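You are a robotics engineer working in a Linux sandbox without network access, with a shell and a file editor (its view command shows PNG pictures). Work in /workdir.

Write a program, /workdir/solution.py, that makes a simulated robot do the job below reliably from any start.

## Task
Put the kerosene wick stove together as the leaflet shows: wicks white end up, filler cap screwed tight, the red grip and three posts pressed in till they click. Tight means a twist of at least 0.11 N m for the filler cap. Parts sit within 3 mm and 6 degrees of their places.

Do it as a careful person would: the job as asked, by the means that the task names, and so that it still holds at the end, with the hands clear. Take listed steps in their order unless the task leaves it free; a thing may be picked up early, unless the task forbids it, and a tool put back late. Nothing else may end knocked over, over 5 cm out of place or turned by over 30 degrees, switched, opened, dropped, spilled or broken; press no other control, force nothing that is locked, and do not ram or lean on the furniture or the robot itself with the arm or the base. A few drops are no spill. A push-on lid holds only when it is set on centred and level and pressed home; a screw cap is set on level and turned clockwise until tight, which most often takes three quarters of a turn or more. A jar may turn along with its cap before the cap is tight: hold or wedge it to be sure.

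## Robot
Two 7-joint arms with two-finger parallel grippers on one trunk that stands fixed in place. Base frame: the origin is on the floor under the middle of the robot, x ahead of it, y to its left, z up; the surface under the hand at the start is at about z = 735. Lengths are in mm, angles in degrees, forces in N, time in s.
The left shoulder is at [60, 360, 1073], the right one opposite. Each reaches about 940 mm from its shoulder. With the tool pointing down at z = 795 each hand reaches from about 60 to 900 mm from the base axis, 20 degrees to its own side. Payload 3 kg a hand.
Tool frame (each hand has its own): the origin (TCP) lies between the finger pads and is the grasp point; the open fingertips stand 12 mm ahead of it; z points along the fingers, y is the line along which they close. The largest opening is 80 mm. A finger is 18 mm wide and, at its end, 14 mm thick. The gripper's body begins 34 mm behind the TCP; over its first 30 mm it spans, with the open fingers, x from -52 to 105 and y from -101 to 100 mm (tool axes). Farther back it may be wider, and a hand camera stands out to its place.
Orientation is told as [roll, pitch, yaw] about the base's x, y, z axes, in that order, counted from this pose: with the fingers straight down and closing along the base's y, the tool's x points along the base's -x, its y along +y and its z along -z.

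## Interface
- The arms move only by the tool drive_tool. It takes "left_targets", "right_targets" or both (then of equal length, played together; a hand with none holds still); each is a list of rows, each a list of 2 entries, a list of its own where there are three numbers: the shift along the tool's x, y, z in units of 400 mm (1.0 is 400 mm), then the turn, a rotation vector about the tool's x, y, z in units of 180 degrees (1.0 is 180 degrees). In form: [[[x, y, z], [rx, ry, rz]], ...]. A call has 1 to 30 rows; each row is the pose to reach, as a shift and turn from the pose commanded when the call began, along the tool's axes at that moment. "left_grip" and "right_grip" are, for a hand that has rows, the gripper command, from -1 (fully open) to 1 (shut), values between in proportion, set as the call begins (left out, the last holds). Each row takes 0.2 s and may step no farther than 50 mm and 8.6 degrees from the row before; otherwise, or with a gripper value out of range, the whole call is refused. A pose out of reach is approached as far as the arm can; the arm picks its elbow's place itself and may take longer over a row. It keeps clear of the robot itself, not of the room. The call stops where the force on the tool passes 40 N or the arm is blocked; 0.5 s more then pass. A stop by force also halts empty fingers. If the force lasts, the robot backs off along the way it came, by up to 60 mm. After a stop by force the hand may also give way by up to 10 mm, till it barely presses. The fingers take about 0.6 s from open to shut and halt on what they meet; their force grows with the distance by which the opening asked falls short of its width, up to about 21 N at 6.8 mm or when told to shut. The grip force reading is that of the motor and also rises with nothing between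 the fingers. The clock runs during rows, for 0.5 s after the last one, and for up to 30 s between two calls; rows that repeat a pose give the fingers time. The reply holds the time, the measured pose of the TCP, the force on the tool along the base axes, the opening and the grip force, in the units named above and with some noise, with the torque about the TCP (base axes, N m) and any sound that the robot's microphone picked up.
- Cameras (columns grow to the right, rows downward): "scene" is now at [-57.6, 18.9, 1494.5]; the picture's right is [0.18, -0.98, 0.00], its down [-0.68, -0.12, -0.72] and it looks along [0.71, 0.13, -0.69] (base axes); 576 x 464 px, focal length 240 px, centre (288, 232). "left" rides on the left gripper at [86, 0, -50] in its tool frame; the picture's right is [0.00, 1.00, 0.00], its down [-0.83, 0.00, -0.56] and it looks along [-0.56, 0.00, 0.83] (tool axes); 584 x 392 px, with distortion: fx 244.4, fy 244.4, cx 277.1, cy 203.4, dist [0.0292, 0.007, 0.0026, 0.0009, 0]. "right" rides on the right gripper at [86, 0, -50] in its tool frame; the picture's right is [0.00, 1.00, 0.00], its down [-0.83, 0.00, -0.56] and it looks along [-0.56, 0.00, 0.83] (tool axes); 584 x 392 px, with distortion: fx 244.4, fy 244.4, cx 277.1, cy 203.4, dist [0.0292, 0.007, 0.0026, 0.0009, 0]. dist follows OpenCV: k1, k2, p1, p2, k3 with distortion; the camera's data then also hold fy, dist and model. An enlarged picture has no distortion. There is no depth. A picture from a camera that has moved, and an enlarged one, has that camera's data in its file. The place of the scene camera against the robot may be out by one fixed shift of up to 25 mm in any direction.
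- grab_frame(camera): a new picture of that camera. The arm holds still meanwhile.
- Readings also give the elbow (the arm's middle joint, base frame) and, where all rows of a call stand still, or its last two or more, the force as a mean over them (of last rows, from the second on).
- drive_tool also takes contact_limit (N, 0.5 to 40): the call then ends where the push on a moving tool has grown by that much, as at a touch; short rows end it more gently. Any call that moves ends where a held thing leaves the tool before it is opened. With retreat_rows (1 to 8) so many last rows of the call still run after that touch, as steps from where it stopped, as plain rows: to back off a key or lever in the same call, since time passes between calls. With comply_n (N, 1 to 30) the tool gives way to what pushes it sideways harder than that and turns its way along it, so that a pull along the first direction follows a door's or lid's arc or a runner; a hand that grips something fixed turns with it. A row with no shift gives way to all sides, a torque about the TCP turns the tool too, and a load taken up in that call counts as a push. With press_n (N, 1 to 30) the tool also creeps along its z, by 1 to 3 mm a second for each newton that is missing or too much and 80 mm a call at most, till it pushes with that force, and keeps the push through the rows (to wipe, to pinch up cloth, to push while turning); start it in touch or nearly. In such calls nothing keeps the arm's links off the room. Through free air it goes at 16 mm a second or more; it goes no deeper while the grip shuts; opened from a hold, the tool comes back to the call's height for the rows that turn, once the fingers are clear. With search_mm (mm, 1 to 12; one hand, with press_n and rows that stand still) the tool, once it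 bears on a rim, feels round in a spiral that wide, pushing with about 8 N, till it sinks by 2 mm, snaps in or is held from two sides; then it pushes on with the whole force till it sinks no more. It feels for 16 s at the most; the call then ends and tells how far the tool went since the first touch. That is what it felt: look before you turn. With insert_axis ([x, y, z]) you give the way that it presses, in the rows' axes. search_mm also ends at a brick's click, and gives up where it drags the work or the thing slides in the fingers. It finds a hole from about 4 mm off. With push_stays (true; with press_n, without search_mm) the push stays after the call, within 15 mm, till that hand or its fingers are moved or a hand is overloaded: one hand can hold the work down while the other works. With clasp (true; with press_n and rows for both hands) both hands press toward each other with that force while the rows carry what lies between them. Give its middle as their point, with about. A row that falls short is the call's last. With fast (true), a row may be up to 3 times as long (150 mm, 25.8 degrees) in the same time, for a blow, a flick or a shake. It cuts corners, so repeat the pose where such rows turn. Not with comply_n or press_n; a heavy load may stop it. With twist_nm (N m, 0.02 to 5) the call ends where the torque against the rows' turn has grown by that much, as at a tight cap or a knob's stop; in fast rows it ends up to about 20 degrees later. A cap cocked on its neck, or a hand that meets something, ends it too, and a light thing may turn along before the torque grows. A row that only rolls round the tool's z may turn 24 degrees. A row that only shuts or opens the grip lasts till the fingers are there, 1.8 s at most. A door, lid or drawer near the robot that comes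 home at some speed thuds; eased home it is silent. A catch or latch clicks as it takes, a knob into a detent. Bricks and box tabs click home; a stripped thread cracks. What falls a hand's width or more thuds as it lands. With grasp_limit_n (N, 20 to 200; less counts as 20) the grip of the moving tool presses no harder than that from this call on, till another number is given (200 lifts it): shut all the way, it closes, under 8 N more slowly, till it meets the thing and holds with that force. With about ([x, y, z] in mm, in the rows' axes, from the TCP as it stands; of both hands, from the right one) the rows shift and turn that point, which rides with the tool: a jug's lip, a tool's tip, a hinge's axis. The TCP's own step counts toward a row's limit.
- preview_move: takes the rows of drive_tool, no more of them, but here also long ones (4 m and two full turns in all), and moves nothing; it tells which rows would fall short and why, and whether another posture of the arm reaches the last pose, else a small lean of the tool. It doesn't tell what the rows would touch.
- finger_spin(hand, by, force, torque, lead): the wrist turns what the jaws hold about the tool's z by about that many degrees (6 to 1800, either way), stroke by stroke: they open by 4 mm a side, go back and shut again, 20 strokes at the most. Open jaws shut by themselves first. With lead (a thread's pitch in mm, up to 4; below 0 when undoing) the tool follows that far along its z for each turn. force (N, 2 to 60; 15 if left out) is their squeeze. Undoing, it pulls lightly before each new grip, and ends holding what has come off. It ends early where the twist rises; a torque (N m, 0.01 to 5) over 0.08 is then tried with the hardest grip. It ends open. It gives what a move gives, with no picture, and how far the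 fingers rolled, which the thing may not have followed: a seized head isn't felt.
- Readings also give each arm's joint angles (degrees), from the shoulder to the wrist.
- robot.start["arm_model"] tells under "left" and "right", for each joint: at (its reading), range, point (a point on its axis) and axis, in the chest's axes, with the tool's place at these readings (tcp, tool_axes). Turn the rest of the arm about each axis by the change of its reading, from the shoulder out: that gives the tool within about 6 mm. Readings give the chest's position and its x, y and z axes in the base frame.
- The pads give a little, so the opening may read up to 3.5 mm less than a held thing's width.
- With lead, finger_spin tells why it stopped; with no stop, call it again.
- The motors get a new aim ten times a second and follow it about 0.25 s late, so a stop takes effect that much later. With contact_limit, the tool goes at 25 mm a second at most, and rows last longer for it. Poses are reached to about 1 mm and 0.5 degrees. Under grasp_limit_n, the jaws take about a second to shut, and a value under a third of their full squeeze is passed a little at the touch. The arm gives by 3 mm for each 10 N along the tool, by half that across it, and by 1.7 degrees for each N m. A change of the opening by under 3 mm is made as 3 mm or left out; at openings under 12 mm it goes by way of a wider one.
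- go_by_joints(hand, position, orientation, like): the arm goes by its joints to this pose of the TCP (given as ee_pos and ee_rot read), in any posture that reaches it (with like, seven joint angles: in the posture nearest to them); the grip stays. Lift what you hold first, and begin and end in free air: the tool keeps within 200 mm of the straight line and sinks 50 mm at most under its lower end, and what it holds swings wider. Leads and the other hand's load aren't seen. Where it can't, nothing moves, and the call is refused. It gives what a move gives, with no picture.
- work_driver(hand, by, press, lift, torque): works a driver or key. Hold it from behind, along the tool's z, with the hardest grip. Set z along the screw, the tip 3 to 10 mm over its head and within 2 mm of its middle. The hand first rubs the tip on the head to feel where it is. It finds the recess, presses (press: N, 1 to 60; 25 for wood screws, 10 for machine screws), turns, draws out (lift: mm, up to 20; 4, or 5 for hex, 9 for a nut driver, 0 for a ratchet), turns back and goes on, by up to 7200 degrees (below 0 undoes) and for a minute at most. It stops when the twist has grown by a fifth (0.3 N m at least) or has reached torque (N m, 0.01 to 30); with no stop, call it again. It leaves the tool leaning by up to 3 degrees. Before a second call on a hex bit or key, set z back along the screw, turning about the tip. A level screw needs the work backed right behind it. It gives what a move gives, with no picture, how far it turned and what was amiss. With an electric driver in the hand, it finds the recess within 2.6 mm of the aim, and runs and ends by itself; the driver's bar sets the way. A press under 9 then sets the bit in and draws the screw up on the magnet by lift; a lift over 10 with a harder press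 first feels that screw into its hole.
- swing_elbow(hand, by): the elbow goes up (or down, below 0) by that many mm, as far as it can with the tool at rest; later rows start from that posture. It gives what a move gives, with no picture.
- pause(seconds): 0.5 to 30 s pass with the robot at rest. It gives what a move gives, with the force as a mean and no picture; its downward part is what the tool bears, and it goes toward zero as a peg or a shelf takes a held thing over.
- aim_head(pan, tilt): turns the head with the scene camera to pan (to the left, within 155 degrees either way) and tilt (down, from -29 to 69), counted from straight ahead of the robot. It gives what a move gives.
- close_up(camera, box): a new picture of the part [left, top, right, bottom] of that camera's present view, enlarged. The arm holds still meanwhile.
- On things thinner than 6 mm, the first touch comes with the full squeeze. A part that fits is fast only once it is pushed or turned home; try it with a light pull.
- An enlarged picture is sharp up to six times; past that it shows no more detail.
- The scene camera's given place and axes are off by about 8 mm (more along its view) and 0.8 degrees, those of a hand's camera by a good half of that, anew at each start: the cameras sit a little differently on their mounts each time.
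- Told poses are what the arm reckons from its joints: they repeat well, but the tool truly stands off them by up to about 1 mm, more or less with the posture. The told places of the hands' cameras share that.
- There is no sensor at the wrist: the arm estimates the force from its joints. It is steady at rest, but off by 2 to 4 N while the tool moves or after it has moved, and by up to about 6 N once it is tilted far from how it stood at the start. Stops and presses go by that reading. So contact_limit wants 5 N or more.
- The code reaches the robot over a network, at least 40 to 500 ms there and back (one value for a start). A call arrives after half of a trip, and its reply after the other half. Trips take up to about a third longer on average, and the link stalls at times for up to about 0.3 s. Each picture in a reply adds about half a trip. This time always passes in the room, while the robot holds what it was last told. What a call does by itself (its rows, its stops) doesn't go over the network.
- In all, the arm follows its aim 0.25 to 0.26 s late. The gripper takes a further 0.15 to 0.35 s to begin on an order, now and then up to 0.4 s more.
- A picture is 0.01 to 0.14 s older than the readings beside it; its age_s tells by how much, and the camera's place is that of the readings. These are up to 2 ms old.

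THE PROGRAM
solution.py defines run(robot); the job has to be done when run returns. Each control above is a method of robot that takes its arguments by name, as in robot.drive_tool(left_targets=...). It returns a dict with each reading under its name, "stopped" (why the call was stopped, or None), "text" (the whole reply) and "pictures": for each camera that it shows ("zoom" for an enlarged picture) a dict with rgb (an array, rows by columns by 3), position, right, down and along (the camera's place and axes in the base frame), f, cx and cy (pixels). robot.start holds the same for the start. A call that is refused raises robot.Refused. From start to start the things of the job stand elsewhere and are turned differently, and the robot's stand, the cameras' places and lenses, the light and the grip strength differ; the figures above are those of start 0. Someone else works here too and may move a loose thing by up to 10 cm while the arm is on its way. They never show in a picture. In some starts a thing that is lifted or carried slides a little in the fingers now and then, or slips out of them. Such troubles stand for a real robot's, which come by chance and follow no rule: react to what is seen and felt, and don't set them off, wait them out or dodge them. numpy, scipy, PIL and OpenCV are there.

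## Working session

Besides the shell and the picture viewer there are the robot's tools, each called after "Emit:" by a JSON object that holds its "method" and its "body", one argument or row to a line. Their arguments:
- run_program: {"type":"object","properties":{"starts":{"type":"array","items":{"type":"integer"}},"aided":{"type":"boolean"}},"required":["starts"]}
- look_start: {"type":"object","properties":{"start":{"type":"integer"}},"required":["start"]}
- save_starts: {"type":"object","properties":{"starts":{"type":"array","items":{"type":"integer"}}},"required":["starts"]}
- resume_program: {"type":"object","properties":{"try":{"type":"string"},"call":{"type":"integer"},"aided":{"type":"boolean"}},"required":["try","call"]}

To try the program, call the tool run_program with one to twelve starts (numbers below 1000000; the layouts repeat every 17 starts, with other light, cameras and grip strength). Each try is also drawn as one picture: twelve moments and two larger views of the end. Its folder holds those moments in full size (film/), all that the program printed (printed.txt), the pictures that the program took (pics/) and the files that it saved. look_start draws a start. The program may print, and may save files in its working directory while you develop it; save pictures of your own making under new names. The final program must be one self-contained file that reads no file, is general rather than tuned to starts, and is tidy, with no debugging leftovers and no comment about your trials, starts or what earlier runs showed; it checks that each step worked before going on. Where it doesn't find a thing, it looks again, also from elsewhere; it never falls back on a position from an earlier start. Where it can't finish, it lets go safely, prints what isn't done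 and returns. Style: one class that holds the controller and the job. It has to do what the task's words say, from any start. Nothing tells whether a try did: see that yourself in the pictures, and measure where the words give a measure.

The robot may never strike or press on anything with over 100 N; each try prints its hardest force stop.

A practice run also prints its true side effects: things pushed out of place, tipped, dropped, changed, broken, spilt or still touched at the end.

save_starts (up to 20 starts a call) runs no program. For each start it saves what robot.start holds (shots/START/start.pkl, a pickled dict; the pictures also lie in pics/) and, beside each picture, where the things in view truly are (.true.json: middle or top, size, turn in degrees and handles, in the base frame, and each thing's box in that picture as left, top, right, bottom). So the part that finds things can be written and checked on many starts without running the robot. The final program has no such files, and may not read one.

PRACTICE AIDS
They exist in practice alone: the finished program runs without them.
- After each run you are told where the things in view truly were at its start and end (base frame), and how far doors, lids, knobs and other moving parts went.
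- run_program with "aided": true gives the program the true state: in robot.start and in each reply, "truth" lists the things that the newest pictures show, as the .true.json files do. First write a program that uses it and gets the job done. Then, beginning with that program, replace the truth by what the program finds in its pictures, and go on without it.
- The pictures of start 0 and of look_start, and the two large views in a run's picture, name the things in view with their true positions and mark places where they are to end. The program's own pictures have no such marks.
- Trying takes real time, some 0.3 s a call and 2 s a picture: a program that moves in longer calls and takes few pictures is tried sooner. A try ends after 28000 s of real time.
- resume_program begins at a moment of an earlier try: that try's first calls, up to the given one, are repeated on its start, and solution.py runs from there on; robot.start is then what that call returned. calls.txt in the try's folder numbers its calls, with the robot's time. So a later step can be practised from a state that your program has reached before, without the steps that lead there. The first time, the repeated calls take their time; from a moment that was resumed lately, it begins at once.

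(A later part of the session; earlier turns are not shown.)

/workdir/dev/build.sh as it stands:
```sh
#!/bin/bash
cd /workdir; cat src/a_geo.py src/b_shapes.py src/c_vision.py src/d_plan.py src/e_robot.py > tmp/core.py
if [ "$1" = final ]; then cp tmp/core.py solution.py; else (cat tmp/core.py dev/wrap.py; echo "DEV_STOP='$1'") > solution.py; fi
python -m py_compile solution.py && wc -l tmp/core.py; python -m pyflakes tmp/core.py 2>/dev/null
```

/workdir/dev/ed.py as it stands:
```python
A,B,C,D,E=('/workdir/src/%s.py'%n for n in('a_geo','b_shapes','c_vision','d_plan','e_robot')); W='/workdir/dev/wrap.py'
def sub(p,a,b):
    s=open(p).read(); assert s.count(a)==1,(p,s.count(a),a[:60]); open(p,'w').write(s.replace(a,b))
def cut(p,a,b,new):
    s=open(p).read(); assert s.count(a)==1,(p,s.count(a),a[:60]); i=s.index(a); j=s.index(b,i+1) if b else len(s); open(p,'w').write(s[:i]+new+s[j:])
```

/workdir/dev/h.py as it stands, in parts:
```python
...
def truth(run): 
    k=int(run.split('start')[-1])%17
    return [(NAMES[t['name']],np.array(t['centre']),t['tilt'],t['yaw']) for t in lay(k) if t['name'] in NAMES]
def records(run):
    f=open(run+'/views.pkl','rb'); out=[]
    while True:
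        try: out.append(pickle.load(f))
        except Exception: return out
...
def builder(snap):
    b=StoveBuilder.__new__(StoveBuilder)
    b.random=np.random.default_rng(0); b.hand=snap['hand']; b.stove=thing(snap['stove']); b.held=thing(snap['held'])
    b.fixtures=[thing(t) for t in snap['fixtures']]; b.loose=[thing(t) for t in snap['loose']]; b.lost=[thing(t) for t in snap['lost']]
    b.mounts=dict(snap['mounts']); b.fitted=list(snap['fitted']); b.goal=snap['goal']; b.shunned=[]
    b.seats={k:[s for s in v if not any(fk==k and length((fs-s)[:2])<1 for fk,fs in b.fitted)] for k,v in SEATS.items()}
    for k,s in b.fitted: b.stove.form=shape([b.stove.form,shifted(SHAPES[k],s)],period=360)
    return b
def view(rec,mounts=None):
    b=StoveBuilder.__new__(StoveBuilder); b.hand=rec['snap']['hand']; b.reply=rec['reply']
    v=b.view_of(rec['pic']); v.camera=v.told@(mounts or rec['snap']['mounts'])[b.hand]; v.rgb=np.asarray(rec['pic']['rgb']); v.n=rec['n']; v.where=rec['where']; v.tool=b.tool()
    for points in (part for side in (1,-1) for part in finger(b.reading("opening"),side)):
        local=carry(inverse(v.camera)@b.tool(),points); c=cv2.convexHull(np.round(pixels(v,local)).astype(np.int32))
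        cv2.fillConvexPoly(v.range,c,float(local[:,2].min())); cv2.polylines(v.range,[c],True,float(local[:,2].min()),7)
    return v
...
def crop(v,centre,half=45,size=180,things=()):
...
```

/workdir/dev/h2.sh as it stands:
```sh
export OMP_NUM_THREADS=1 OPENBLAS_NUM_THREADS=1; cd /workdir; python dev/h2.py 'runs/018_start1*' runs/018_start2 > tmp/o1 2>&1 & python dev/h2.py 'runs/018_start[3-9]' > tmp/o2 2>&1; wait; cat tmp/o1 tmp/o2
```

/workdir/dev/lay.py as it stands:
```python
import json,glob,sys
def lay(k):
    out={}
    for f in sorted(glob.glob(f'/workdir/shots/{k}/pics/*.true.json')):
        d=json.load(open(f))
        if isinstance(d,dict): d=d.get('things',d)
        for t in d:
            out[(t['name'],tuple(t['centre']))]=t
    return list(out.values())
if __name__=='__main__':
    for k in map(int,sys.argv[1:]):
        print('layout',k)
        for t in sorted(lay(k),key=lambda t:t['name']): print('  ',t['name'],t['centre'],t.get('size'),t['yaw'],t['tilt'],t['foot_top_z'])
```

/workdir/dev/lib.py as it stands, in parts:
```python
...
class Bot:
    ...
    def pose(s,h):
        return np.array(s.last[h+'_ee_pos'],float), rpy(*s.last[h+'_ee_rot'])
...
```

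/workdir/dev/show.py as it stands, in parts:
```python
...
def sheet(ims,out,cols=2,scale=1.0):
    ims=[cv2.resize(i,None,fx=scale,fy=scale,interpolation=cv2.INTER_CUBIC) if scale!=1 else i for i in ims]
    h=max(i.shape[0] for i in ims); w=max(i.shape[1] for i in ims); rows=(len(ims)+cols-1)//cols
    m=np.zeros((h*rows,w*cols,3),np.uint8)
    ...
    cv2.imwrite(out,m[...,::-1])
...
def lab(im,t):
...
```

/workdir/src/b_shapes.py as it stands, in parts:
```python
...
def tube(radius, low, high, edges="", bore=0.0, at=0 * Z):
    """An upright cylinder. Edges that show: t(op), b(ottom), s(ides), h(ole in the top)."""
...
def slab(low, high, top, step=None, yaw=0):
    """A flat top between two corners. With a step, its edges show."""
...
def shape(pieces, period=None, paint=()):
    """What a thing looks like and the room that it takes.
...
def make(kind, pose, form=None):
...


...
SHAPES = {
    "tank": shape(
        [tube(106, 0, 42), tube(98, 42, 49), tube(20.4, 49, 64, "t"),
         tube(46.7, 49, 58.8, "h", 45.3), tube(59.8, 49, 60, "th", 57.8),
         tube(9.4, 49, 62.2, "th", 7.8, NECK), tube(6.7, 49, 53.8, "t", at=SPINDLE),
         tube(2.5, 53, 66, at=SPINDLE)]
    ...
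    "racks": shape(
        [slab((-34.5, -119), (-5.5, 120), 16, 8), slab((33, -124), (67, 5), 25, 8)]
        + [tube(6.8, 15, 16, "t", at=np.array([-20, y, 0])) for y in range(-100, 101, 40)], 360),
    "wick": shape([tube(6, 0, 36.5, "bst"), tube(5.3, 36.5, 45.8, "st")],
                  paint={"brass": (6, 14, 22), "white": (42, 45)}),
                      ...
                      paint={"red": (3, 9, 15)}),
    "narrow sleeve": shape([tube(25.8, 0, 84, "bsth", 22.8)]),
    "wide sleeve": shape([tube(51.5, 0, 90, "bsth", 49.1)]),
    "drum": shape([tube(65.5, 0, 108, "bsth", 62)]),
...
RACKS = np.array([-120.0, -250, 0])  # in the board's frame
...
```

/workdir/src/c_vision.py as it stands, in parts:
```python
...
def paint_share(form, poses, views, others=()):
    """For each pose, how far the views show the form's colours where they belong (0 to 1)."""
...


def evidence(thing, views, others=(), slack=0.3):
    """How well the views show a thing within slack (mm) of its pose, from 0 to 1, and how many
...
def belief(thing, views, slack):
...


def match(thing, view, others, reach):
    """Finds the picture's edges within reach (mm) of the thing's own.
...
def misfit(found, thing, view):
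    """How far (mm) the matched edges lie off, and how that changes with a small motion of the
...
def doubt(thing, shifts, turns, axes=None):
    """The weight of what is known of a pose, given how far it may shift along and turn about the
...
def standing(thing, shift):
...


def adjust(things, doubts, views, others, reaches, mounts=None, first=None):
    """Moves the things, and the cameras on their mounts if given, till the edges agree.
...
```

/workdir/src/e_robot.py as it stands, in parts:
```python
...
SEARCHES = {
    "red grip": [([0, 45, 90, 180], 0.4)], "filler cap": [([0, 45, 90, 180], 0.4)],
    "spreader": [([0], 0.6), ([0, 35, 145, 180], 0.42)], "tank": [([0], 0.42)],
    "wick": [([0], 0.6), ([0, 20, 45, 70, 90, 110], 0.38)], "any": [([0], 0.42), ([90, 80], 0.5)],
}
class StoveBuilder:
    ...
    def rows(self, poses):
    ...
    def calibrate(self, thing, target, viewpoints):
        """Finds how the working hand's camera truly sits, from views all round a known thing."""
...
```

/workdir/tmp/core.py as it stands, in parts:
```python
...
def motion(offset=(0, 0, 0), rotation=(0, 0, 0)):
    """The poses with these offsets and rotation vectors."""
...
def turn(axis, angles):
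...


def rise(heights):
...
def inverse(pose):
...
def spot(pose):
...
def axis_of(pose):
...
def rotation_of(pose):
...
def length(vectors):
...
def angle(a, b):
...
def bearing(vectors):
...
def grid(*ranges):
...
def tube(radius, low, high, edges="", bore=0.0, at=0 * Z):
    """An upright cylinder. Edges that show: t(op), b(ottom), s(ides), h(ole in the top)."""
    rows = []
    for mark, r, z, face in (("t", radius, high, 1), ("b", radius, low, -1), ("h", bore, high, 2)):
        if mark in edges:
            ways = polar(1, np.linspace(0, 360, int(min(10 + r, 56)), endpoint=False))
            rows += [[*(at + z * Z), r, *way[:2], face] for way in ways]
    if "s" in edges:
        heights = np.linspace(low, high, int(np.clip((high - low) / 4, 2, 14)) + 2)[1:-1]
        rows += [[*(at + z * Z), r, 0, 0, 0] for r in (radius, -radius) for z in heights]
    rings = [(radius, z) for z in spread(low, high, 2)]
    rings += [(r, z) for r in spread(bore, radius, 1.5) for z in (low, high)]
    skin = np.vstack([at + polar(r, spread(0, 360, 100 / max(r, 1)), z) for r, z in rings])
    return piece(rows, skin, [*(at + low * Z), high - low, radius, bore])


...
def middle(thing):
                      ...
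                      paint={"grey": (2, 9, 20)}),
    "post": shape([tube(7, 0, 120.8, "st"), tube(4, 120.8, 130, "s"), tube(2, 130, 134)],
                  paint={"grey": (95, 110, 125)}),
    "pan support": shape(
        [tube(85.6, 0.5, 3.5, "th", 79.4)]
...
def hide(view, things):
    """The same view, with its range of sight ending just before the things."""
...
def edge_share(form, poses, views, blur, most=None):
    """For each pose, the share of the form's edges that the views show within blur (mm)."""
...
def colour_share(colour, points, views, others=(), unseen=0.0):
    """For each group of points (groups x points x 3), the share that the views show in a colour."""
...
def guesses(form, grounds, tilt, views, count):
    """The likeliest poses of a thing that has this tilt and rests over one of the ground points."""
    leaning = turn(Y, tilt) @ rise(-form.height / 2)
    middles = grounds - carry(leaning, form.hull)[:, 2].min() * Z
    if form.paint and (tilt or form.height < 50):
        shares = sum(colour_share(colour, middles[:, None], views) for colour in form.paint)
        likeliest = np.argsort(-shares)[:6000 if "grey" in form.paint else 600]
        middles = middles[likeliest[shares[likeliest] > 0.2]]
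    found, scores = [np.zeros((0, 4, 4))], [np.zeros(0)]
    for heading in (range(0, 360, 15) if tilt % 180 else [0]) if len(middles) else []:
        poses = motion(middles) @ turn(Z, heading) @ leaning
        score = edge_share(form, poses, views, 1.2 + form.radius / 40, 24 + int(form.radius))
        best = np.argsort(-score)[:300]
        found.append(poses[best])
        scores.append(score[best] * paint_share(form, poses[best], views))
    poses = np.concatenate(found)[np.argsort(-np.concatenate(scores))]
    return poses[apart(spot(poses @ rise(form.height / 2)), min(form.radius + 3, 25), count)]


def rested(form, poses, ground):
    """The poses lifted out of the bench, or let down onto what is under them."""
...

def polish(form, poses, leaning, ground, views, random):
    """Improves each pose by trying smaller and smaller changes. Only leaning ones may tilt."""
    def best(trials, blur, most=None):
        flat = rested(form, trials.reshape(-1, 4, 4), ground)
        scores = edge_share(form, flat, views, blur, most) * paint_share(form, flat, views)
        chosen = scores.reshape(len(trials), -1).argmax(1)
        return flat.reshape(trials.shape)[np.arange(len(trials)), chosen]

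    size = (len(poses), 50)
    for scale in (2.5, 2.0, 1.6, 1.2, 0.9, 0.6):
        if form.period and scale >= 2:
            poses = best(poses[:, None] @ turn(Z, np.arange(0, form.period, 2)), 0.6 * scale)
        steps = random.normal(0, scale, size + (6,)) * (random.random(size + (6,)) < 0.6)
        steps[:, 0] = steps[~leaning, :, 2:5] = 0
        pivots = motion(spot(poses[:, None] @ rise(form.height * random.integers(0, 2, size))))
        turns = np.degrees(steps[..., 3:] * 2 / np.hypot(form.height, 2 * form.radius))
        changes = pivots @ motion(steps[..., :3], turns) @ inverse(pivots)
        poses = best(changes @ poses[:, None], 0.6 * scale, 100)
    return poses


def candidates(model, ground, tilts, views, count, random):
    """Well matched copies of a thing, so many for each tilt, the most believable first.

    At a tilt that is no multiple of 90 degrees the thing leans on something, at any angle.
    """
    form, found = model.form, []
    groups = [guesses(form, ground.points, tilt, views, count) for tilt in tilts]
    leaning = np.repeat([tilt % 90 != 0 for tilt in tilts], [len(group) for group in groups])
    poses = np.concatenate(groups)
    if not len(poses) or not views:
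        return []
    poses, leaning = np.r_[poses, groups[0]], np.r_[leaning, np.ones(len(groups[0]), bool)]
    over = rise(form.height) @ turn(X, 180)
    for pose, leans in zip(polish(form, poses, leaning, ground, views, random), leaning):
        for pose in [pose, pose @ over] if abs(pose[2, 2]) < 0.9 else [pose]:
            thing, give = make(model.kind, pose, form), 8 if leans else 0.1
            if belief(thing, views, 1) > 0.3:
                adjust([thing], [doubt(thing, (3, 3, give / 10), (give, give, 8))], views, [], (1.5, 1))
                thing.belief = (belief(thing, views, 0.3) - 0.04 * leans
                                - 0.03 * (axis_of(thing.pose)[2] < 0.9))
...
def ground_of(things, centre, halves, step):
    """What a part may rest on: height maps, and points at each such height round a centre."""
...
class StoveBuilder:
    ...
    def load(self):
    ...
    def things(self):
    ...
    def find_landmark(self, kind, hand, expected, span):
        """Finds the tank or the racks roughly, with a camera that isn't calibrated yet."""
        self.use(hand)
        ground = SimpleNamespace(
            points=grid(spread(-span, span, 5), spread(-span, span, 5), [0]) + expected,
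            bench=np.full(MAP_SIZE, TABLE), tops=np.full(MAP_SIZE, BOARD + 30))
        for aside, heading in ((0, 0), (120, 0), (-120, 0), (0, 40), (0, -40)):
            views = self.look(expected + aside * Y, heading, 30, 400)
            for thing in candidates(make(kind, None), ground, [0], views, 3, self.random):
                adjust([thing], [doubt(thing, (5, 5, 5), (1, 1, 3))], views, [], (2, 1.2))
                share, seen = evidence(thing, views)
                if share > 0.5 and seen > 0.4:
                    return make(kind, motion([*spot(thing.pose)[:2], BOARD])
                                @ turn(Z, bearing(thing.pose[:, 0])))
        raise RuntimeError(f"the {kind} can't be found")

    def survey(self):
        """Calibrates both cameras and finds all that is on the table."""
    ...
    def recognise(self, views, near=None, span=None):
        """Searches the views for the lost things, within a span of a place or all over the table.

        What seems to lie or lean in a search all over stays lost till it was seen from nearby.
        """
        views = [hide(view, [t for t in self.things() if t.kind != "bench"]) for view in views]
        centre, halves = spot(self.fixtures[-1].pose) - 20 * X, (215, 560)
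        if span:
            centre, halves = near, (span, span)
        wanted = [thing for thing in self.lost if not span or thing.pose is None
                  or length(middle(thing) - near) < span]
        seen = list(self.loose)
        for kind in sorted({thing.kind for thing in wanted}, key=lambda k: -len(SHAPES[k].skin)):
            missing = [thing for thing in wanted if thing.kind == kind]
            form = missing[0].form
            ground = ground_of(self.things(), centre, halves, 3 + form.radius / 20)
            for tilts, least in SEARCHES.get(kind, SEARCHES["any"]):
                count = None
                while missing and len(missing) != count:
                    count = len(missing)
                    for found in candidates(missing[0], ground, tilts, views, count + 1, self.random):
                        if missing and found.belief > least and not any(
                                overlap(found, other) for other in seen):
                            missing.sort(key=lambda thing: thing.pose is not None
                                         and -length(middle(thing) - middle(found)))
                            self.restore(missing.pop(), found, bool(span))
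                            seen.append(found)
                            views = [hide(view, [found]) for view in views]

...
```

```bash
cd /workdir; cat > dev/h4.py <<'E'
from h import *
ims=[]
for run,kind,i in (('runs/018_start11','red grip',0),('runs/018_start11','wick',0),('runs/018_start11','post',0),('runs/018_start5','wick',0),('runs/018_start10','wick',0),('runs/018_start13','post',0)):
    R=records(run); V=[view(r,R[-1]['snap']['mounts']) for r in R[:-1]]; V=[v for v in V if 'calibrate' in v.where or 'sweep_bench' in v.where]
    c=[t for t in truth(run) if t[0]==kind][i][1]; t=make(kind,motion([*c[:2],747]))
    cs=[(crop(v,c,35 if kind!='post' else 90,150,[t]),v) for v in V]; cs=[(i,v) for i,v in cs if i is not None]
    cs=sorted(cs,key=lambda x:length(spot(x[1].camera)-c)/x[1].focal); print(kind,len(cs),'%.2f'%belief(t,V,.3),'paint %.2f'%paint_share(t.form,t.pose[None],V)[0],' '.join('%s%.2f/%.2f'%(v.hand[0],evidence(t,[v])[0],evidence(t,[v],(),2)[0]) for i,v in cs)); cs=cs[:8]
    ims+=[lab(i,'%d %.1f'%(v.n,length(spot(v.camera)-c)/v.focal)) for i,v in cs]+[np.zeros((150,150,3),np.uint8)]*(8-len(cs))
sheet(ims,'tmp/a.png',8)
E
python dev/h4.py
```

```text
red grip 6 0.37 paint 1.00 l0.86/0.89 r0.18/0.37 l0.78/0.85 r0.17/0.27 r0.01/0.12 l0.66/0.73
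wick 10 0.39 paint 1.00 r0.32/0.52 l0.73/0.82 r0.36/0.51 r0.24/0.57 r0.19/0.57 r0.37/0.61 r0.48/0.71 r0.44/0.65 r0.00/0.00 l0.76/0.81
post 8 0.41 paint 1.00 r0.52/0.70 r0.50/0.81 r0.46/0.66 r0.46/0.70 r0.51/0.65 r0.52/0.74 r0.09/0.40 r0.41/0.61
wick 9 0.37 paint 1.00 r0.32/0.50 r0.24/0.57 r0.43/0.52 r0.42/0.56 r0.33/0.60 r0.60/0.73 r0.38/0.53 r0.21/0.45 l0.46/0.65
wick 10 0.58 paint 1.00 r0.00/0.00 l0.64/0.83 r0.71/0.83 r0.55/0.61 r0.74/0.87 r0.73/0.84 r0.61/0.80 r0.07/0.43 l0.71/0.82 r0.42/0.54
post 8 0.55 paint 1.00 r0.38/0.74 r0.59/0.80 r0.63/0.70 r0.67/0.76 r0.68/0.80 r0.58/0.70 r0.61/0.71 r0.53/0.60
```

View /workdir/tmp/a.png

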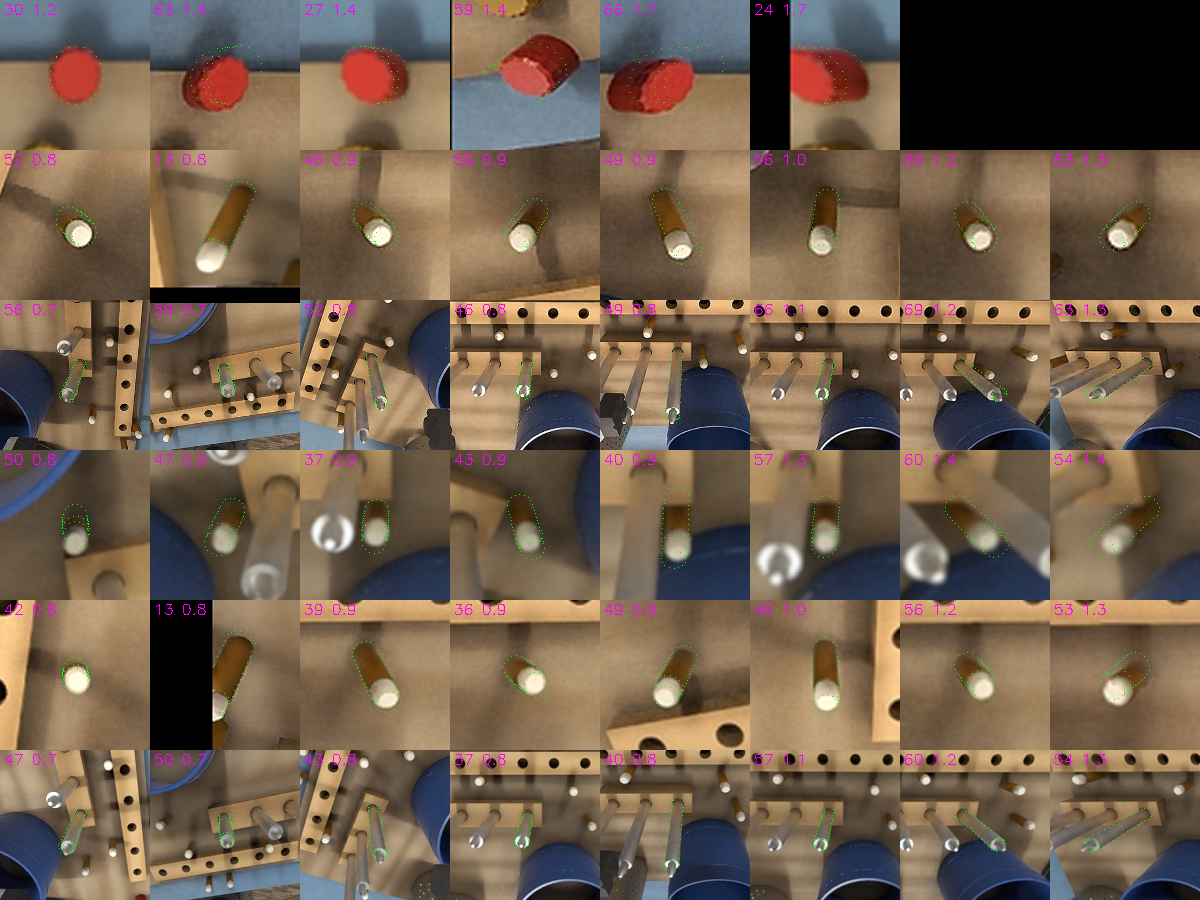

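```bash
cd /workdir; cat > dev/h5.py <<'E'
from h import *
out={}; rows=[]
for run in sorted(glob.glob('runs/018_*')):
    T=truth(run); post=sorted([t[1] for t in T if t[0]=='post'],key=lambda c:c[1])[1]; Bc=np.r_[post[:2]+(70,310),747]
    R=records(run); s=R[-1]['snap']; M={h:m.copy() for h,m in s['mounts'].items()}; V=[view(r,M) for r in R[:-1]]
    th=[make('tank',motion(Bc+62.5*X))]+[make(k,motion([*c[:2],747 if abs(c[2]-747-SHAPES[k].height/2)<3 else 735])) for k,c,t,y in T if t<1 and k!='pan support']
    adjust(th,[doubt(t,(.2,.2,.01),(.01,.01,.01)) for t in th],V,th,(5,4,3,2,1.2,.8),M); out[run]=M
    f=lambda m:np.r_[spot(m),10*rotation_of(m)]
    g=lambda h:np.median([np.median(np.sqrt(sum((cv2.Sobel(v.image,-1,*d)/8)**2 for d in((1,0),(0,1))).mean(2))) for v in V if v.hand==h])
    print(run[9:],*['%s err%s g%.1f'%(h,f(s['mounts'][h])-f(M[h]),g(h)) for h in M],flush=True)
    racks=make('racks',motion(Bc+RACKS))
    for v in V:
        if v.hand=='right':
            m=match(racks,v,th,2.5)
            if len(m.points):
                e,bt,bc=misfit(m,racks,v); rows.append(np.c_[m.points,e,bt[:,:3],m.strength])
pickle.dump(out,open('tmp/mounts.pkl','wb')); rows=np.vstack(rows); x,y,z=rows[:,:3].T
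for name,sel,ax in (('w x-',(x==-34.5),0),('w x+',x==-5.5,0),('w y-',y==-119,1),('w y+',y==120,1),('p x-',x==33,0),('p x+',x==67,0),('p y-',y==-124,1),('p y+',y==5,1),*[('hole%d'%h,(abs(x+20)<7)&(abs(y-h)<7),None) for h in range(-100,101,40)]):
    r=rows[sel]; J=r[:,[4+ax,6]] if ax is not None else np.c_[r[:,4:7],((r[:,0]+20)*r[:,4]+(r[:,1]-int(name[4:]))*r[:,5])/6.8]; w=r[:,7].copy(); p=np.zeros(J.shape[1])
    for _ in range(8): w=r[:,7]/(1+((r[:,3]+J@p)/.5)**2); p=-np.linalg.solve(J.T*w@J,J.T*w@r[:,3])
    print(name,len(r),np.round(p,2).tolist(),'%.2f'%np.median(abs(r[:,3]+J@p)))
E
python dev/h5.py
```

```text
start10 right err[ 1.9 -1.2  4.5 -3.1 -2.3 -7.5] g1.9 left err[ 0.3 -0.1  0.1 -0.2 -0.8  0.2] g1.2
start11 right err[-0.1 -1.8  8.  -1.6 -0.5  3.8] g2.0 left err[ 0.2 -0.1  0.1 -0.2 -0.4 -0.9] g1.4
start12 right err[ 0.3 -0.4  1.2 -1.5 -0.4  0.8] g1.7 left err[ 0.2 -0.1  0.1 -0.2 -0.4 -0.9] g1.7
start13 right err[ 1.5 -0.1  1.9  0.9 -3.2 -0.6] g1.6 left err[ 0.  -0.3  0.1 -0.8 -0.1 -0.6] g1.4
start16 right err[ 0.5 -0.1  0.9 -1.  -1.2  0.5] g2.2 left err[ 1.2  0.5  0.2  1.3 -3.1  4.7] g1.5
start2 right err[ 0.4 -1.6  1.  -2.8 -0.5 -0.7] g1.7 left err[ 0.  -0.1  0.2 -0.2  0.1 -0.8] g1.6
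start3 right err[ 0.   0.   1.2 -0.2  0.5 -0.7] g1.9 left err[ 0.2 -0.3  0.  -0.7 -0.1 -2. ] g1.8
start4 right err[ 0.4 -0.4  1.2 -0.5 -0.5 -1.1] g2.0 left err[ 0.1 -0.1  0.  -0.1 -0.1  0.1] g1.8
start5 right err[ 0.7 -0.9  7.1 -1.2 -0.4 -0.9] g1.6 left err[-0.4 -1.1  2.3 -1.5  1.7 -2. ] g1.4
start6 right err[ 0.4  1.6  1.2  2.1 -1.2  1. ] g1.7 left err[ 0.   0.3 -0.4  0.9 -0.   0.6] g1.3
start7 right err[ 2.1  0.2  1.9  1.5 -4.7 -0.9] g1.9 left err[-0.  -0.4  0.3 -0.9  0.4 -3.8] g1.4
start9 right err[ 1.2  1.3  1.8  3.2 -2.6 -0.1] g2.0 left err[ 0.1 -0.1  0.  -0.3 -0.4  0.9] g1.2
w x- 4070 [-0.46, -1.04] 0.53
w x+ 4051 [0.47, -1.08] 0.47
w y- 383 [-0.22, -0.03] 1.23
w y+ 430 [-0.39, 2.58] 1.42
p x- 1956 [0.06, -1.11] 0.49
p x+ 1242 [-0.08, -0.93] 0.52
p y- 397 [-0.67, -0.61] 0.41
p y+ 470 [-0.01, -1.1] 0.35
hole-100 2080 [-0.1, -1.67, 0.15, -0.79] 1.68
hole-60 2149 [-0.13, -2.3, -0.28, -0.15] 0.57
hole-20 2212 [0.03, -0.79, -0.65, 0.02] 0.47
hole20 2248 [-0.06, 1.2, -0.56, -0.04] 0.46
hole60 2392 [0.19, 2.51, -0.76, -0.3] 0.76
hole100 2371 [0.07, 2.22, -0.18, -0.87] 1.51
```

```bash
cd /workdir; python - <<'E'
import sys; sys.path.insert(0,'dev')
from ed import *
cut(B,'''        [slab((-34.5''','''    "wick": shape''','''        [slab((-35, -125), (-5, 125), 15, 8), slab((33, -125), (67, 5), 24, 8)]
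        + [tube(6.8, 14, 15, "t", at=at) for at in grid([-20], np.linspace(-104.2, 104.2, 6), [0])],
        period=360),
''')
p='dev/h5.py'
sub(p,"(x==-34.5)","(x==-35)"); sub(p,"x==-5.5","x==-5"); sub(p,"y==-119","y==-125"); sub(p,"('w y+',y==120,1)","('w y+',y==125,1)"); sub(p,"('w y-',y==-125,1)","('w y-',(y==-125)&(x<0),1)"); sub(p,"y==-124","(y==-125)&(x>0)"); sub(p,"y==5,1","(y==5)&(x>0),1")
sub(p,"range(-100,101,40)","(-104,-62,-21,21,62,104)")
sub(p,"""    print(run[9:],*['%s err%s g%.1f'%(h,f(s['mounts'][h])-f(M[h]),g(h)) for h in M],flush=True)""","""    b=builder(s); b.mounts={h:np.eye(4) for h in M}; b.hand='right'; rv=iter([view(r,b.mounts) for r in R[:-1] if 'calibrate' in r['where'] and r['snap']['hand']=='right']); b.look=lambda *a:[next(rv)]
    rk=make('racks',motion(Bc+RACKS+(3,-3,0))); n=len(b.calibrate(rk,None,[()]*5)); print(run[9:],n,f(b.mounts['right'])-f(M['right']),spot(rk.pose)-Bc-RACKS,'%.2f'%bearing(rk.pose[:,0]))""")
E
dev/build.sh; python dev/h5.py
```

```text
1459 tmp/core.py
start10 5 [-1.7 -1.3  1.1 -3.5  5.  -3.9] [0.8 0.8 0. ] 0.52
start11 5 [-0.7 -1.1 -0.1 -2.6  2.2 -2.8] [0.1 0.3 0. ] 0.26
start12 5 [-0.2 -1.3  0.9 -3.   0.8 -0.7] [ 1.2 -0.2  0. ] 0.05
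start13 5 [ 0.6 -0.9  1.6  0.  -1.3  2.4] [-1.   0.6  0. ] -0.38
start16 5 [ 0.4 -1.2  0.9 -2.9 -0.9  0.9] [ 1.1 -0.6  0. ] -0.07
start2 5 [ 0.2 -2.4  1.1 -3.8  0.1 -3.6] [ 0.6 -0.   0. ] 0.39
start3 5 [-0.  -0.5  1.3 -0.6  0.8  0.1] [0.1 1.3 0. ] -0.05
start4 5 [ 0.3 -1.2  1.3 -1.6 -0.1  0.2] [-0.6  0.8  0. ] -0.03
start5 5 [-1.8 -0.9 -1.  -2.7  4.3  2. ] [-0.3  0.5  0. ] 0.07
start6 5 [ 1.   0.7  1.   0.6 -2.6  3.4] [0.7 0.  0. ] -0.28
start7 5 [ 1.1 -0.5  1.9  1.  -2.5  0.1] [-0.9  0.6  0. ] -0.19
start9 5 [ 0.3  0.3  1.7  1.9 -0.5 -0.1] [-0.6  0.2  0. ] -0.08
w x- 4335 [0.02, -0.05] 0.54
w x+ 4326 [-0.02, -0.12] 0.48
w y- 380 [0.14, 0.04] 0.40
w y+ 431 [0.02, 0.23] 0.51
p x- 1959 [0.05, -0.1] 0.51
p x+ 1247 [-0.09, 0.05] 0.51
p y- 404 [0.31, 0.37] 0.41
p y+ 469 [-0.01, -0.14] 0.35
hole-104 1954 [-0.01, -0.65, 0.28, 0.02] 0.48
hole-62 2009 [0.03, -0.26, 0.36, 0.04] 0.47
hole-21 2209 [0.06, 0.02, 0.27, 0.03] 0.47
hole21 2260 [-0.05, 0.38, 0.42, -0.0] 0.46
hole62 2245 [0.03, 0.68, 0.39, -0.0] 0.49
hole104 2221 [0.1, 0.97, 0.35, -0.04] 0.50
```

```bash
cd /workdir; sed -i 's/np.linspace(-104.2, 104.2, 6)/range(-105, 106, 42)/' src/b_shapes.py; dev/build.sh; cat > dev/h6.py <<'E'
from h import *
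import core
MM=pickle.load(open('tmp/mounts.pkl','rb'))
for run in ('runs/018_start13','runs/018_start4','runs/018_start5'):
    R=records(run); T=truth(run); V=[view(r,MM[run]) for r in R[:-1]]; V=[v for v in V if 'calibrate' in v.where or 'sweep_bench' in v.where]
    b=builder(R[-1]['snap'])
    big=[make(k,motion([*c[:2],747])) for k,c,t,y in T if k in('drum','wide sleeve','narrow sleeve')]
    V=[hide(v,[b.stove,b.fixtures[0],*big]) for v in V]
    for kind in ('post','wick'):
        form=SHAPES[kind]; g=ground_of(b.things()+big,spot(b.fixtures[-1].pose)-20*X,(215,560),3+form.radius/20); t0=time.time()
        P=guesses(form,g.points,0,V,40); sc=edge_share(form,P,V,1.35,31)
        tr=np.array([c for k,c,t,y in T if k==kind]); d=cdist(spot(P@rise(form.height/2)),tr).min(1)
        print(run[9:],kind,'%.1fs'%(time.time()-t0),[(i,round(d[i],1).item(),round(sc[i],2).item()) for i in np.flatnonzero(d<6).tolist()],'top false',[(np.round(spot(P[i])).tolist(),round(sc[i],2).item()) for i in np.flatnonzero(d>=6)[:3]])
        print('    true',np.round(edge_share(form,motion(tr-form.height/2*Z),V,1.35,31),2).tolist(),[round(belief(make(kind,motion(c-form.height/2*Z)),V,.3),2).item() for c in tr])
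E
python dev/h6.py
```

```text
1459 tmp/core.py
start13 post 1.3s [(4, 1.3, 0.33), (10, 1.5, 0.28), (14, 1.4, 0.27)] top false [([583.0, 453.0, 735.0], 0.36), ([586.0, 476.0, 735.0], 0.34), ([583.0, 463.0, 735.0], 0.35)]
    true [0.36, 0.3, 0.29] [0.61, 0.53, 0.52]
start13 wick 0.3s [(0, 1.5, 0.36), (3, 4.4, 0.19), (4, 4.8, 0.07), (5, 3.6, 0.06), (6, 5.2, 0.03)] top false [([572.0, -117.0, 747.0], 0.28), ([568.0, -77.0, 747.0], 0.34), ([703.0, 328.0, 747.0], 0.06)]
    true [0.4, 0.47, 0.45, 0.42, 0.24, 0.41] [0.67, 0.66, 0.62, 0.65, 0.34, 0.63]
start4 post 1.3s [(1, 1.5, 0.29), (3, 2.3, 0.27), (13, 1.7, 0.27)] top false [([628.0, 426.0, 735.0], 0.29), ([628.0, 439.0, 735.0], 0.29), ([628.0, 429.0, 747.0], 0.28)]
    true [0.39, 0.33, 0.35] [0.68, 0.62, 0.61]
start4 wick 0.3s [(0, 0.9, 0.44), (2, 3.6, 0.23)] top false [([621.0, -298.0, 747.0], 0.28), ([621.0, -127.0, 747.0], 0.37), ([660.0, -124.0, 762.0], 0.18)]
    true [0.43, 0.42, 0.07, 0.45, 0.45, 0.42] [0.65, 0.69, 0.12, 0.68, 0.68, 0.64]
start5 post 1.3s [(0, 1.5, 0.33), (22, 2.4, 0.27), (35, 1.5, 0.24)] top false [([569.0, 283.0, 747.0], 0.29), ([569.0, 273.0, 747.0], 0.29), ([569.0, 297.0, 747.0], 0.29)]
    true [0.34, 0.32, 0.28] [0.56, 0.51, 0.47]
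start5 wick 0.3s [(0, 0.8, 0.43), (1, 2.0, 0.34), (3, 5.6, 0.12), (4, 5.7, 0.06)] top false [([617.0, -300.0, 735.0], 0.13), ([768.0, 141.0, 796.0], 0.06), ([824.0, 108.0, 796.0], 0.01)]
    true [0.4, -0.12, 0.43, 0.43, 0.42, 0.42] [0.58, -0.1, 0.66, 0.62, 0.6, 0.62]
```

```bash
cd /workdir; cat > dev/h7.py <<'E'
from h import *
MM=pickle.load(open('tmp/mounts.pkl','rb'))
F={'side lo':tube(7,0,60,'s'),'side hi':tube(7,60,120.8,'s'),'ring':tube(7,0,120.8,'t'),'r6':tube(6,0,120.8,'t'),'r4b':tube(4,0,121,'t'),'pin s':tube(4,120.8,130,'s'),'r4@130':tube(4,0,130,'t'),'r4@128':tube(4,0,128,'t'),'r3@132':tube(3,0,132,'t'),'r2@134':tube(2,0,134,'t'),'hole':tube(7.8,0,24,'t')}
acc={k:[] for k in F}; ims=[]
for run in ('runs/018_start13','runs/018_start4','runs/018_start5','runs/018_start11'):
    R=records(run); T=truth(run); V=[view(r,MM[run]) for r in R[:-1]]; V=[v for v in V if v.hand=='right']
    for k,c,t,y in T:
        if k=='post':
            p=make('post',motion([*c[:2],747])); adjust([p],[standing(p,1)],V,[],(1,))
            for n,f in F.items(): acc[n].append(evidence(make('post',p.pose,shape([f])),V,[p])[0])
    ims+=[i for i in [crop(v,spot(p.pose)+124*Z,20,150) for v in V[1:]] if i is not None][:8]
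for n,a in acc.items(): print(n,np.round(np.reshape(a,(4,3)).mean(1),2).tolist())
sheet(ims,'tmp/a.png',8)
E
python dev/h7.py
```

```text
side lo [0.33, 0.4, 0.29, 0.44]
side hi [0.66, 0.77, 0.6, 0.84]
ring [0.72, 0.74, 0.75, 0.73]
r6 [0.59, 0.61, 0.53, 0.53]
r4b [0.52, 0.56, 0.51, 0.64]
pin s [0.6, 0.56, 0.39, 0.6]
r4@130 [0.29, 0.25, 0.25, 0.21]
r4@128 [0.3, 0.24, 0.22, 0.29]
r3@132 [0.26, 0.26, 0.45, 0.26]
r2@134 [0.64, 0.62, 0.29, 0.42]
hole [0.75, 0.79, 0.67, 0.74]
```

View /workdir/tmp/a.png

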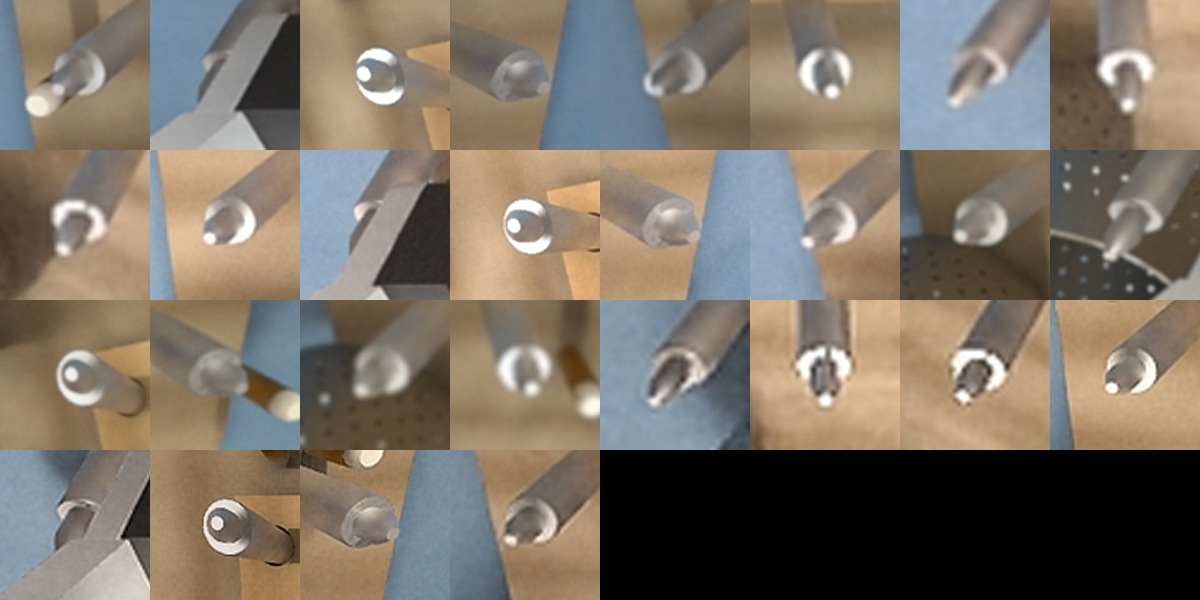

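```bash
cd /workdir; python - <<'E'
import sys; sys.path.insert(0,'dev')
from ed import *
sub(B,"int(np.clip((high - low) / 4, 2, 14)) + 2)","int(np.clip((high - low) / 4, 2, min(radius, 14))) + 2)")
cut(B,'''    "post": shape([''','''    "pan support": shape''','''    "post": shape([tube(7, 0, 12, "bs"), tube(7, 12, 70), tube(7, 70, 120.8, "st"),
                   tube(4, 120.8, 130, "s"), tube(2, 130, 134)], paint={"grey": (95, 110, 125)}),
''')
cut(C,'''    if form.paint and (tilt''','''    found, scores''','''    if form.paint and tilt % 180:
        colour = next(iter(form.paint))
        shares = colour_share(colour, middles[:, None], views)
        likeliest = np.argsort(-shares)[:4000 if colour == "grey" else 800]
        middles = middles[likeliest[shares[likeliest] > 0.15]]
''')
sub(C,"""        best = np.argsort(-score)[:300]""","""        best = np.argsort(-score)[:300 if tilt % 180 else 2000]""")
cut(C,'def polish(',None,'''def polish(form, poses, leaning, ground, views, random):
    """Improves each pose by trying smaller and smaller changes, and tells how good it then is.

    Only the leaning ones may change their tilt.
    """
    def best(trials, blur, most=None):
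        flat = rested(form, trials.reshape(-1, 4, 4), ground)
        scores = edge_share(form, flat, views, blur, most) * paint_share(form, flat, views)
        chosen = scores.reshape(len(trials), -1).argmax(1) + trials.shape[1] * np.arange(len(trials))
        return flat[chosen], scores[chosen]

    size = (len(poses), 40)
    for scale in (2.5, 2.0, 1.6, 1.2, 0.9, 0.6):
        if form.period and scale >= 2:
            poses, _ = best(poses[:, None] @ turn(Z, np.arange(0, form.period, 2)), 0.6 * scale)
        steps = random.normal(0, scale, size + (6,)) * (random.random(size + (6,)) < 0.6)
        steps[:, 0] = steps[~leaning, :, 2:5] = 0
        pivots = motion(spot(poses[:, None] @ rise(form.height * random.integers(0, 2, size))))
        turns = np.degrees(steps[..., 3:] * 2 / np.hypot(form.height, 2 * form.radius))
        changes = pivots @ motion(steps[..., :3], turns) @ inverse(pivots)
        poses, scores = best(changes @ poses[:, None], 0.6 * scale, 100)
    return poses, scores


def candidates(model, ground, tilts, views, count, random):
    """Well matched copies of a thing of which there are so many, the most believable first.

    At a tilt that is no multiple of 90 degrees the thing leans on something, at any angle.
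    """
    form, found = model.form, []
    starts = [(pose, leans) for tilt in tilts
              for pose in guesses(form, ground.points, tilt, views, count + 1 + int(
                  (tilt == 0) * 250 / form.radius ** 1.2))
              for leans in ([False, True] if tilt == 0 else [tilt % 90 != 0])]
    if not starts or not views:
        return []
    poses, leaning = (np.array(column) for column in zip(*starts))
    poses, scores = polish(form, poses, leaning, ground, views, random)
    over = rise(form.height) @ turn(X, 180)
    for k in np.argsort(-scores)[:4 * count + 6]:
        for pose in [poses[k], poses[k] @ over] if abs(poses[k, 2, 2]) < 0.9 else [poses[k]]:
            thing, give = make(model.kind, pose, form), 8 if leaning[k] else 0.1
            if scores[k] > 0.6 * scores.max() and belief(thing, views, 1) > 0.3:
                adjust([thing], [doubt(thing, (3, 3, give / 10), (give, give, 8))], views, [], (1.5, 1))
                unlikely = 0.04 * leaning[k] + 0.1 * (axis_of(thing.pose)[2] < -0.9)
                thing.belief = belief(thing, views, 0.3) - unlikely
                found.append(thing)
    return sorted(found, key=lambda thing: -thing.belief)
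''')
sub(E,"views, count + 1, self.random)","views, count, self.random)")
sub(E,"[0], views, 3, self.random)","[0], views, 1, self.random)")
sub(E,"""3 + form.radius / 20)
""","""3 + form.radius / 20)
            ground.points = ground.points[ground.points[:, 0] < spot(self.fixtures[-1].pose)[0] + 158]
""")
open('dev/h2.py','w').write('''from h import *
import core
MM=pickle.load(open('tmp/mounts.pkl','rb'))
def report(t,T,tag=''):
    c=min((x for x in T if x[0]==t.kind),key=lambda x:length(x[1]-middle(t))); e=middle(t)-c[1]; tl=angle(axis_of(t.pose),Z)
    return (length(e[:2])>2.4 or abs(e[2])>2.5 or abs(tl-c[2])>2 or c[2]>2 or t.b<.57 or tag),' | %s%s e%s t%.0f%s/%d b%.2f'%(tag[:1],t.kind[:6],'%.0f,%.0f,%.0f'%tuple(e),tl,'@%.0f'%bearing(axis_of(t.pose)) if 1<tl<179 else '',c[2],t.b)
for run in [r for a in sys.argv[1:] for r in sorted(glob.glob(a))]:
    R=records(run); snap=R[0]['snap']; T=truth(run); b=builder(snap); rec=iter(R[:-1]); t0=time.time(); old=b.restore
    def restore(t,f,c): t.b=f.belief; old(t,f,c)
    class Stop(Exception): pass
    def stop(): raise Stop
    def use(h): b.hand=h
    b.restore=restore; b.look=lambda *a:[view(next(rec),b.mounts)]; b.use=use; b.find_lost=stop
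    try: b.survey()
    except Stop: pass
    f=lambda m:np.r_[spot(m),10*rotation_of(m)]
    print(run[9:],'%.0fs'%(time.time()-t0),'R',np.round(f(b.mounts['right'])-f(MM[run]['right']),1).tolist(),end='')
    for t in b.loose:
        bad,s=report(t,T)
        if bad: print(s,end='')
    for t in b.lost: print(' | MISSING '+t.kind if t.pose is None else report(t,T,'?')[1],end='')
    for i,c in enumerate(sorted([t for t in T if t[2]>3 and t[0] in('wick','red grip','wide sleeve')],key=lambda t:t[1][1])):
        n=len(b.loose); b.recognise([view(next(rec),b.mounts) for _ in range(3)],np.r_[c[1][:2],762],60)
        for t in b.loose[n:]: print(report(t,T,'!')[1],end='')
    print(' LOST',[t.kind for t in b.lost],flush=True)
''')
E
dev/build.sh; timeout 560 bash dev/h2.sh
```

```text
1466 tmp/core.py
start10 69s R [-0.9, -0.8, -0.2, -2.6, 2.9, -0.7] | red gr e-1,1,-3 t0/90 b0.56 LOST []
start11 138s R [-0.8, -0.2, -1.0, -0.8, 2.0, 0.4] | ?wide s e0,0,-0 t12@-62/13 b0.65 | MISSING pan support | !wide s e3,-3,0 t10@-69/13 b0.43 LOST ['pan support']
start12 71s R [0.2, -0.8, 0.2, -2.3, -0.3, -0.3] | red gr e0,-0,-3 t0/90 b0.61 | ?wick e2,-0,-0 t90@179/90 b0.54 | ?wick e2,0,-0 t90@-179/90 b0.56 | ?wide s e2,-0,-0 t11@-92/11 b0.64 | !wide s e2,-2,-1 t10@-93/11 b0.63 | !wick e2,0,-1 t89@-179/90 b0.53 | !wick e2,0,-1 t90@179/90 b0.52 LOST []
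start13 35s R [0.0, -0.8, 0.3, -0.4, -0.1, 1.2] LOST []
start16 82s R [0.3, -0.4, 0.0, -1.4, -0.8, 0.2] | ?red gr e-1,0,-3 t0/90 b0.49 | ?wick e2,0,-0 t0/0 b0.55 | !red gr e1,-1,-3 t0/90 b0.44 LOST ['wick']
start2 64s R [0.1, -1.6, 0.5, -2.7, -0.1, -0.5] | red gr e1,0,-3 t0/90 b0.58 | ?wick e1,-0,-0 t90@-177/90 b0.50 | !wick e1,0,-0 t90@-177/90 b0.51 LOST []
start3 69s R [0.1, -0.2, 0.2, -0.4, 0.4, 0.4] | ?wick e0,1,-0 t90@180/90 b0.53 | !wick e-0,1,-0 t90@-180/90 b0.52 LOST []
start4 82s R [0.0, -0.5, 0.2, -0.4, 0.3, -0.3] | wick e2,4,-0 t0/13 b0.56Traceback (most recent call last):
  File "/workdir/dev/h2.py", line 23, in <module>
    n=len(b.loose); b.recognise([view(next(rec),b.mounts) for _ in range(3)],np.r_[c[1][:2],762],60)
                                      ~~~~^^^^^
StopIteration
```

```bash
cd /workdir; sed -i "s/n=len(b.loose); b.recognise(\[view(next(rec),b.mounts) for _ in range(3)\]/n=len(b.loose); b.recognise([view(r,b.mounts) for _,r in zip(range(3),rec)]/" dev/h2.py; cat > dev/h8.py <<'E'
from h import *
MM=pickle.load(open('tmp/mounts.pkl','rb')); ims=[]
for run,kind,sel in (('runs/018_start12','red grip',0),('runs/018_start16','red grip',1),('runs/018_start11','pan support',0),('runs/018_start2','wick',1),('runs/018_start4','wick',1)):
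    R=records(run); T=truth(run); V=[view(r,MM[run]) for r in R[:-1]]; V=[v for v in V if ('calibrate' in v.where or 'sweep_bench' in v.where)] if not sel else [v for v in V if v.where[-1]=='look' and 'survey' not in v.where and 'calibrate' not in v.where and 'sweep_bench' not in v.where and 'find_landmark' not in v.where][-3:]
    b=builder(R[-1]['snap']); c=max([t for t in T if t[0]==kind],key=lambda t:t[2]); form=SHAPES[kind]
    g=ground_of(b.things(),c[1],(40,40),3+form.radius/20); tilts=SEARCHES.get(kind,SEARCHES['any'])[-1 if kind!='pan support' else 0][0]
    F=candidates(make(kind,None),g,tilts,V,1,b.random); print(run[9:],c,len(V))
    for t in F[:5]: print('   ',middle(t)-c[1],'t%.0f@%.0f'%(angle(axis_of(t.pose),Z),bearing(axis_of(t.pose))),'%.2f'%t.belief,np.round(evidence(t,V),2).tolist())
    if kind=='red grip':
        t=make(kind,motion(c[1]-.3*Z)@turn(Y,-90)@rise(-10)); adjust([t],[doubt(t,(3,3,.01),(.1,.1,8))],V,[],(1.5,1)); print('  true',middle(t)-c[1],np.round(evidence(t,V),2).tolist())
        print('  guess',[(np.round(spot(p@rise(9.3))-c[1]).tolist(),round(bearing(axis_of(p)))) for p in guesses(form,g.points,90,V,2)])
    V=sorted(V,key=lambda v:length(spot(v.camera)-c[1])/v.focal)
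    ims+=[i for i in [crop(v,c[1],max(35,form.radius*1.2),200,F[:1]) for v in V] if i is not None][:3]
sheet(ims,'tmp/a.png',6)
E
python dev/h8.py
```

```text
start12 ('red grip', array([560., 103., 747.]), 90, 82.0) 16
    [ 0.4 -0.  -2.7] t0@-12 0.60 [0.64, 6.12]
    [ 0.2  0.2 -2.7] t0@-7 0.60 [0.64, 6.2]
    [ 0.2 -0.1 -2.7] t0@-17 0.60 [0.64, 6.11]
    [ 0.4 -0.  -2.5] t6@-42 0.57 [0.65, 6.17]
    [-0.  -0.  -2.8] t3@6 0.57 [0.65, 6.19]
  true [ 1.   0.1 -0.3] [0.49, 6.44]
  guess [([2.0, -2.0, 0.0], -105), ([9.0, -9.0, 12.0], 0)]
start16 ('red grip', array([617., 160., 747.]), 90, 89.0) 0
  true [ 0.7  0.  -0.3] [0.0, 0.0]
  guess []
start11 ('pan support', array([638., 481., 757.]), 0, -79.0) 16
    [ 6.9 -4.4  1.2] t0@-70 0.31 [0.35, 2.94]
    [-4.4  8.8  1.2] t0@148 0.28 [0.32, 2.72]
    [10.3 -5.3  1.2] t1@-165 0.25 [0.33, 2.98]
    [-4.  11.1  4.3] t3@62 0.24 [0.32, 2.68]
    [ -8.1 -10.5   5.9] t3@-141 0.22 [0.3, 2.88]
start2 ('wick', array([550.,  -7., 741.]), 90, -87.0) 0
start4 ('wick', array([ 660., -129.,  770.]), 13, -16.0) 0
```

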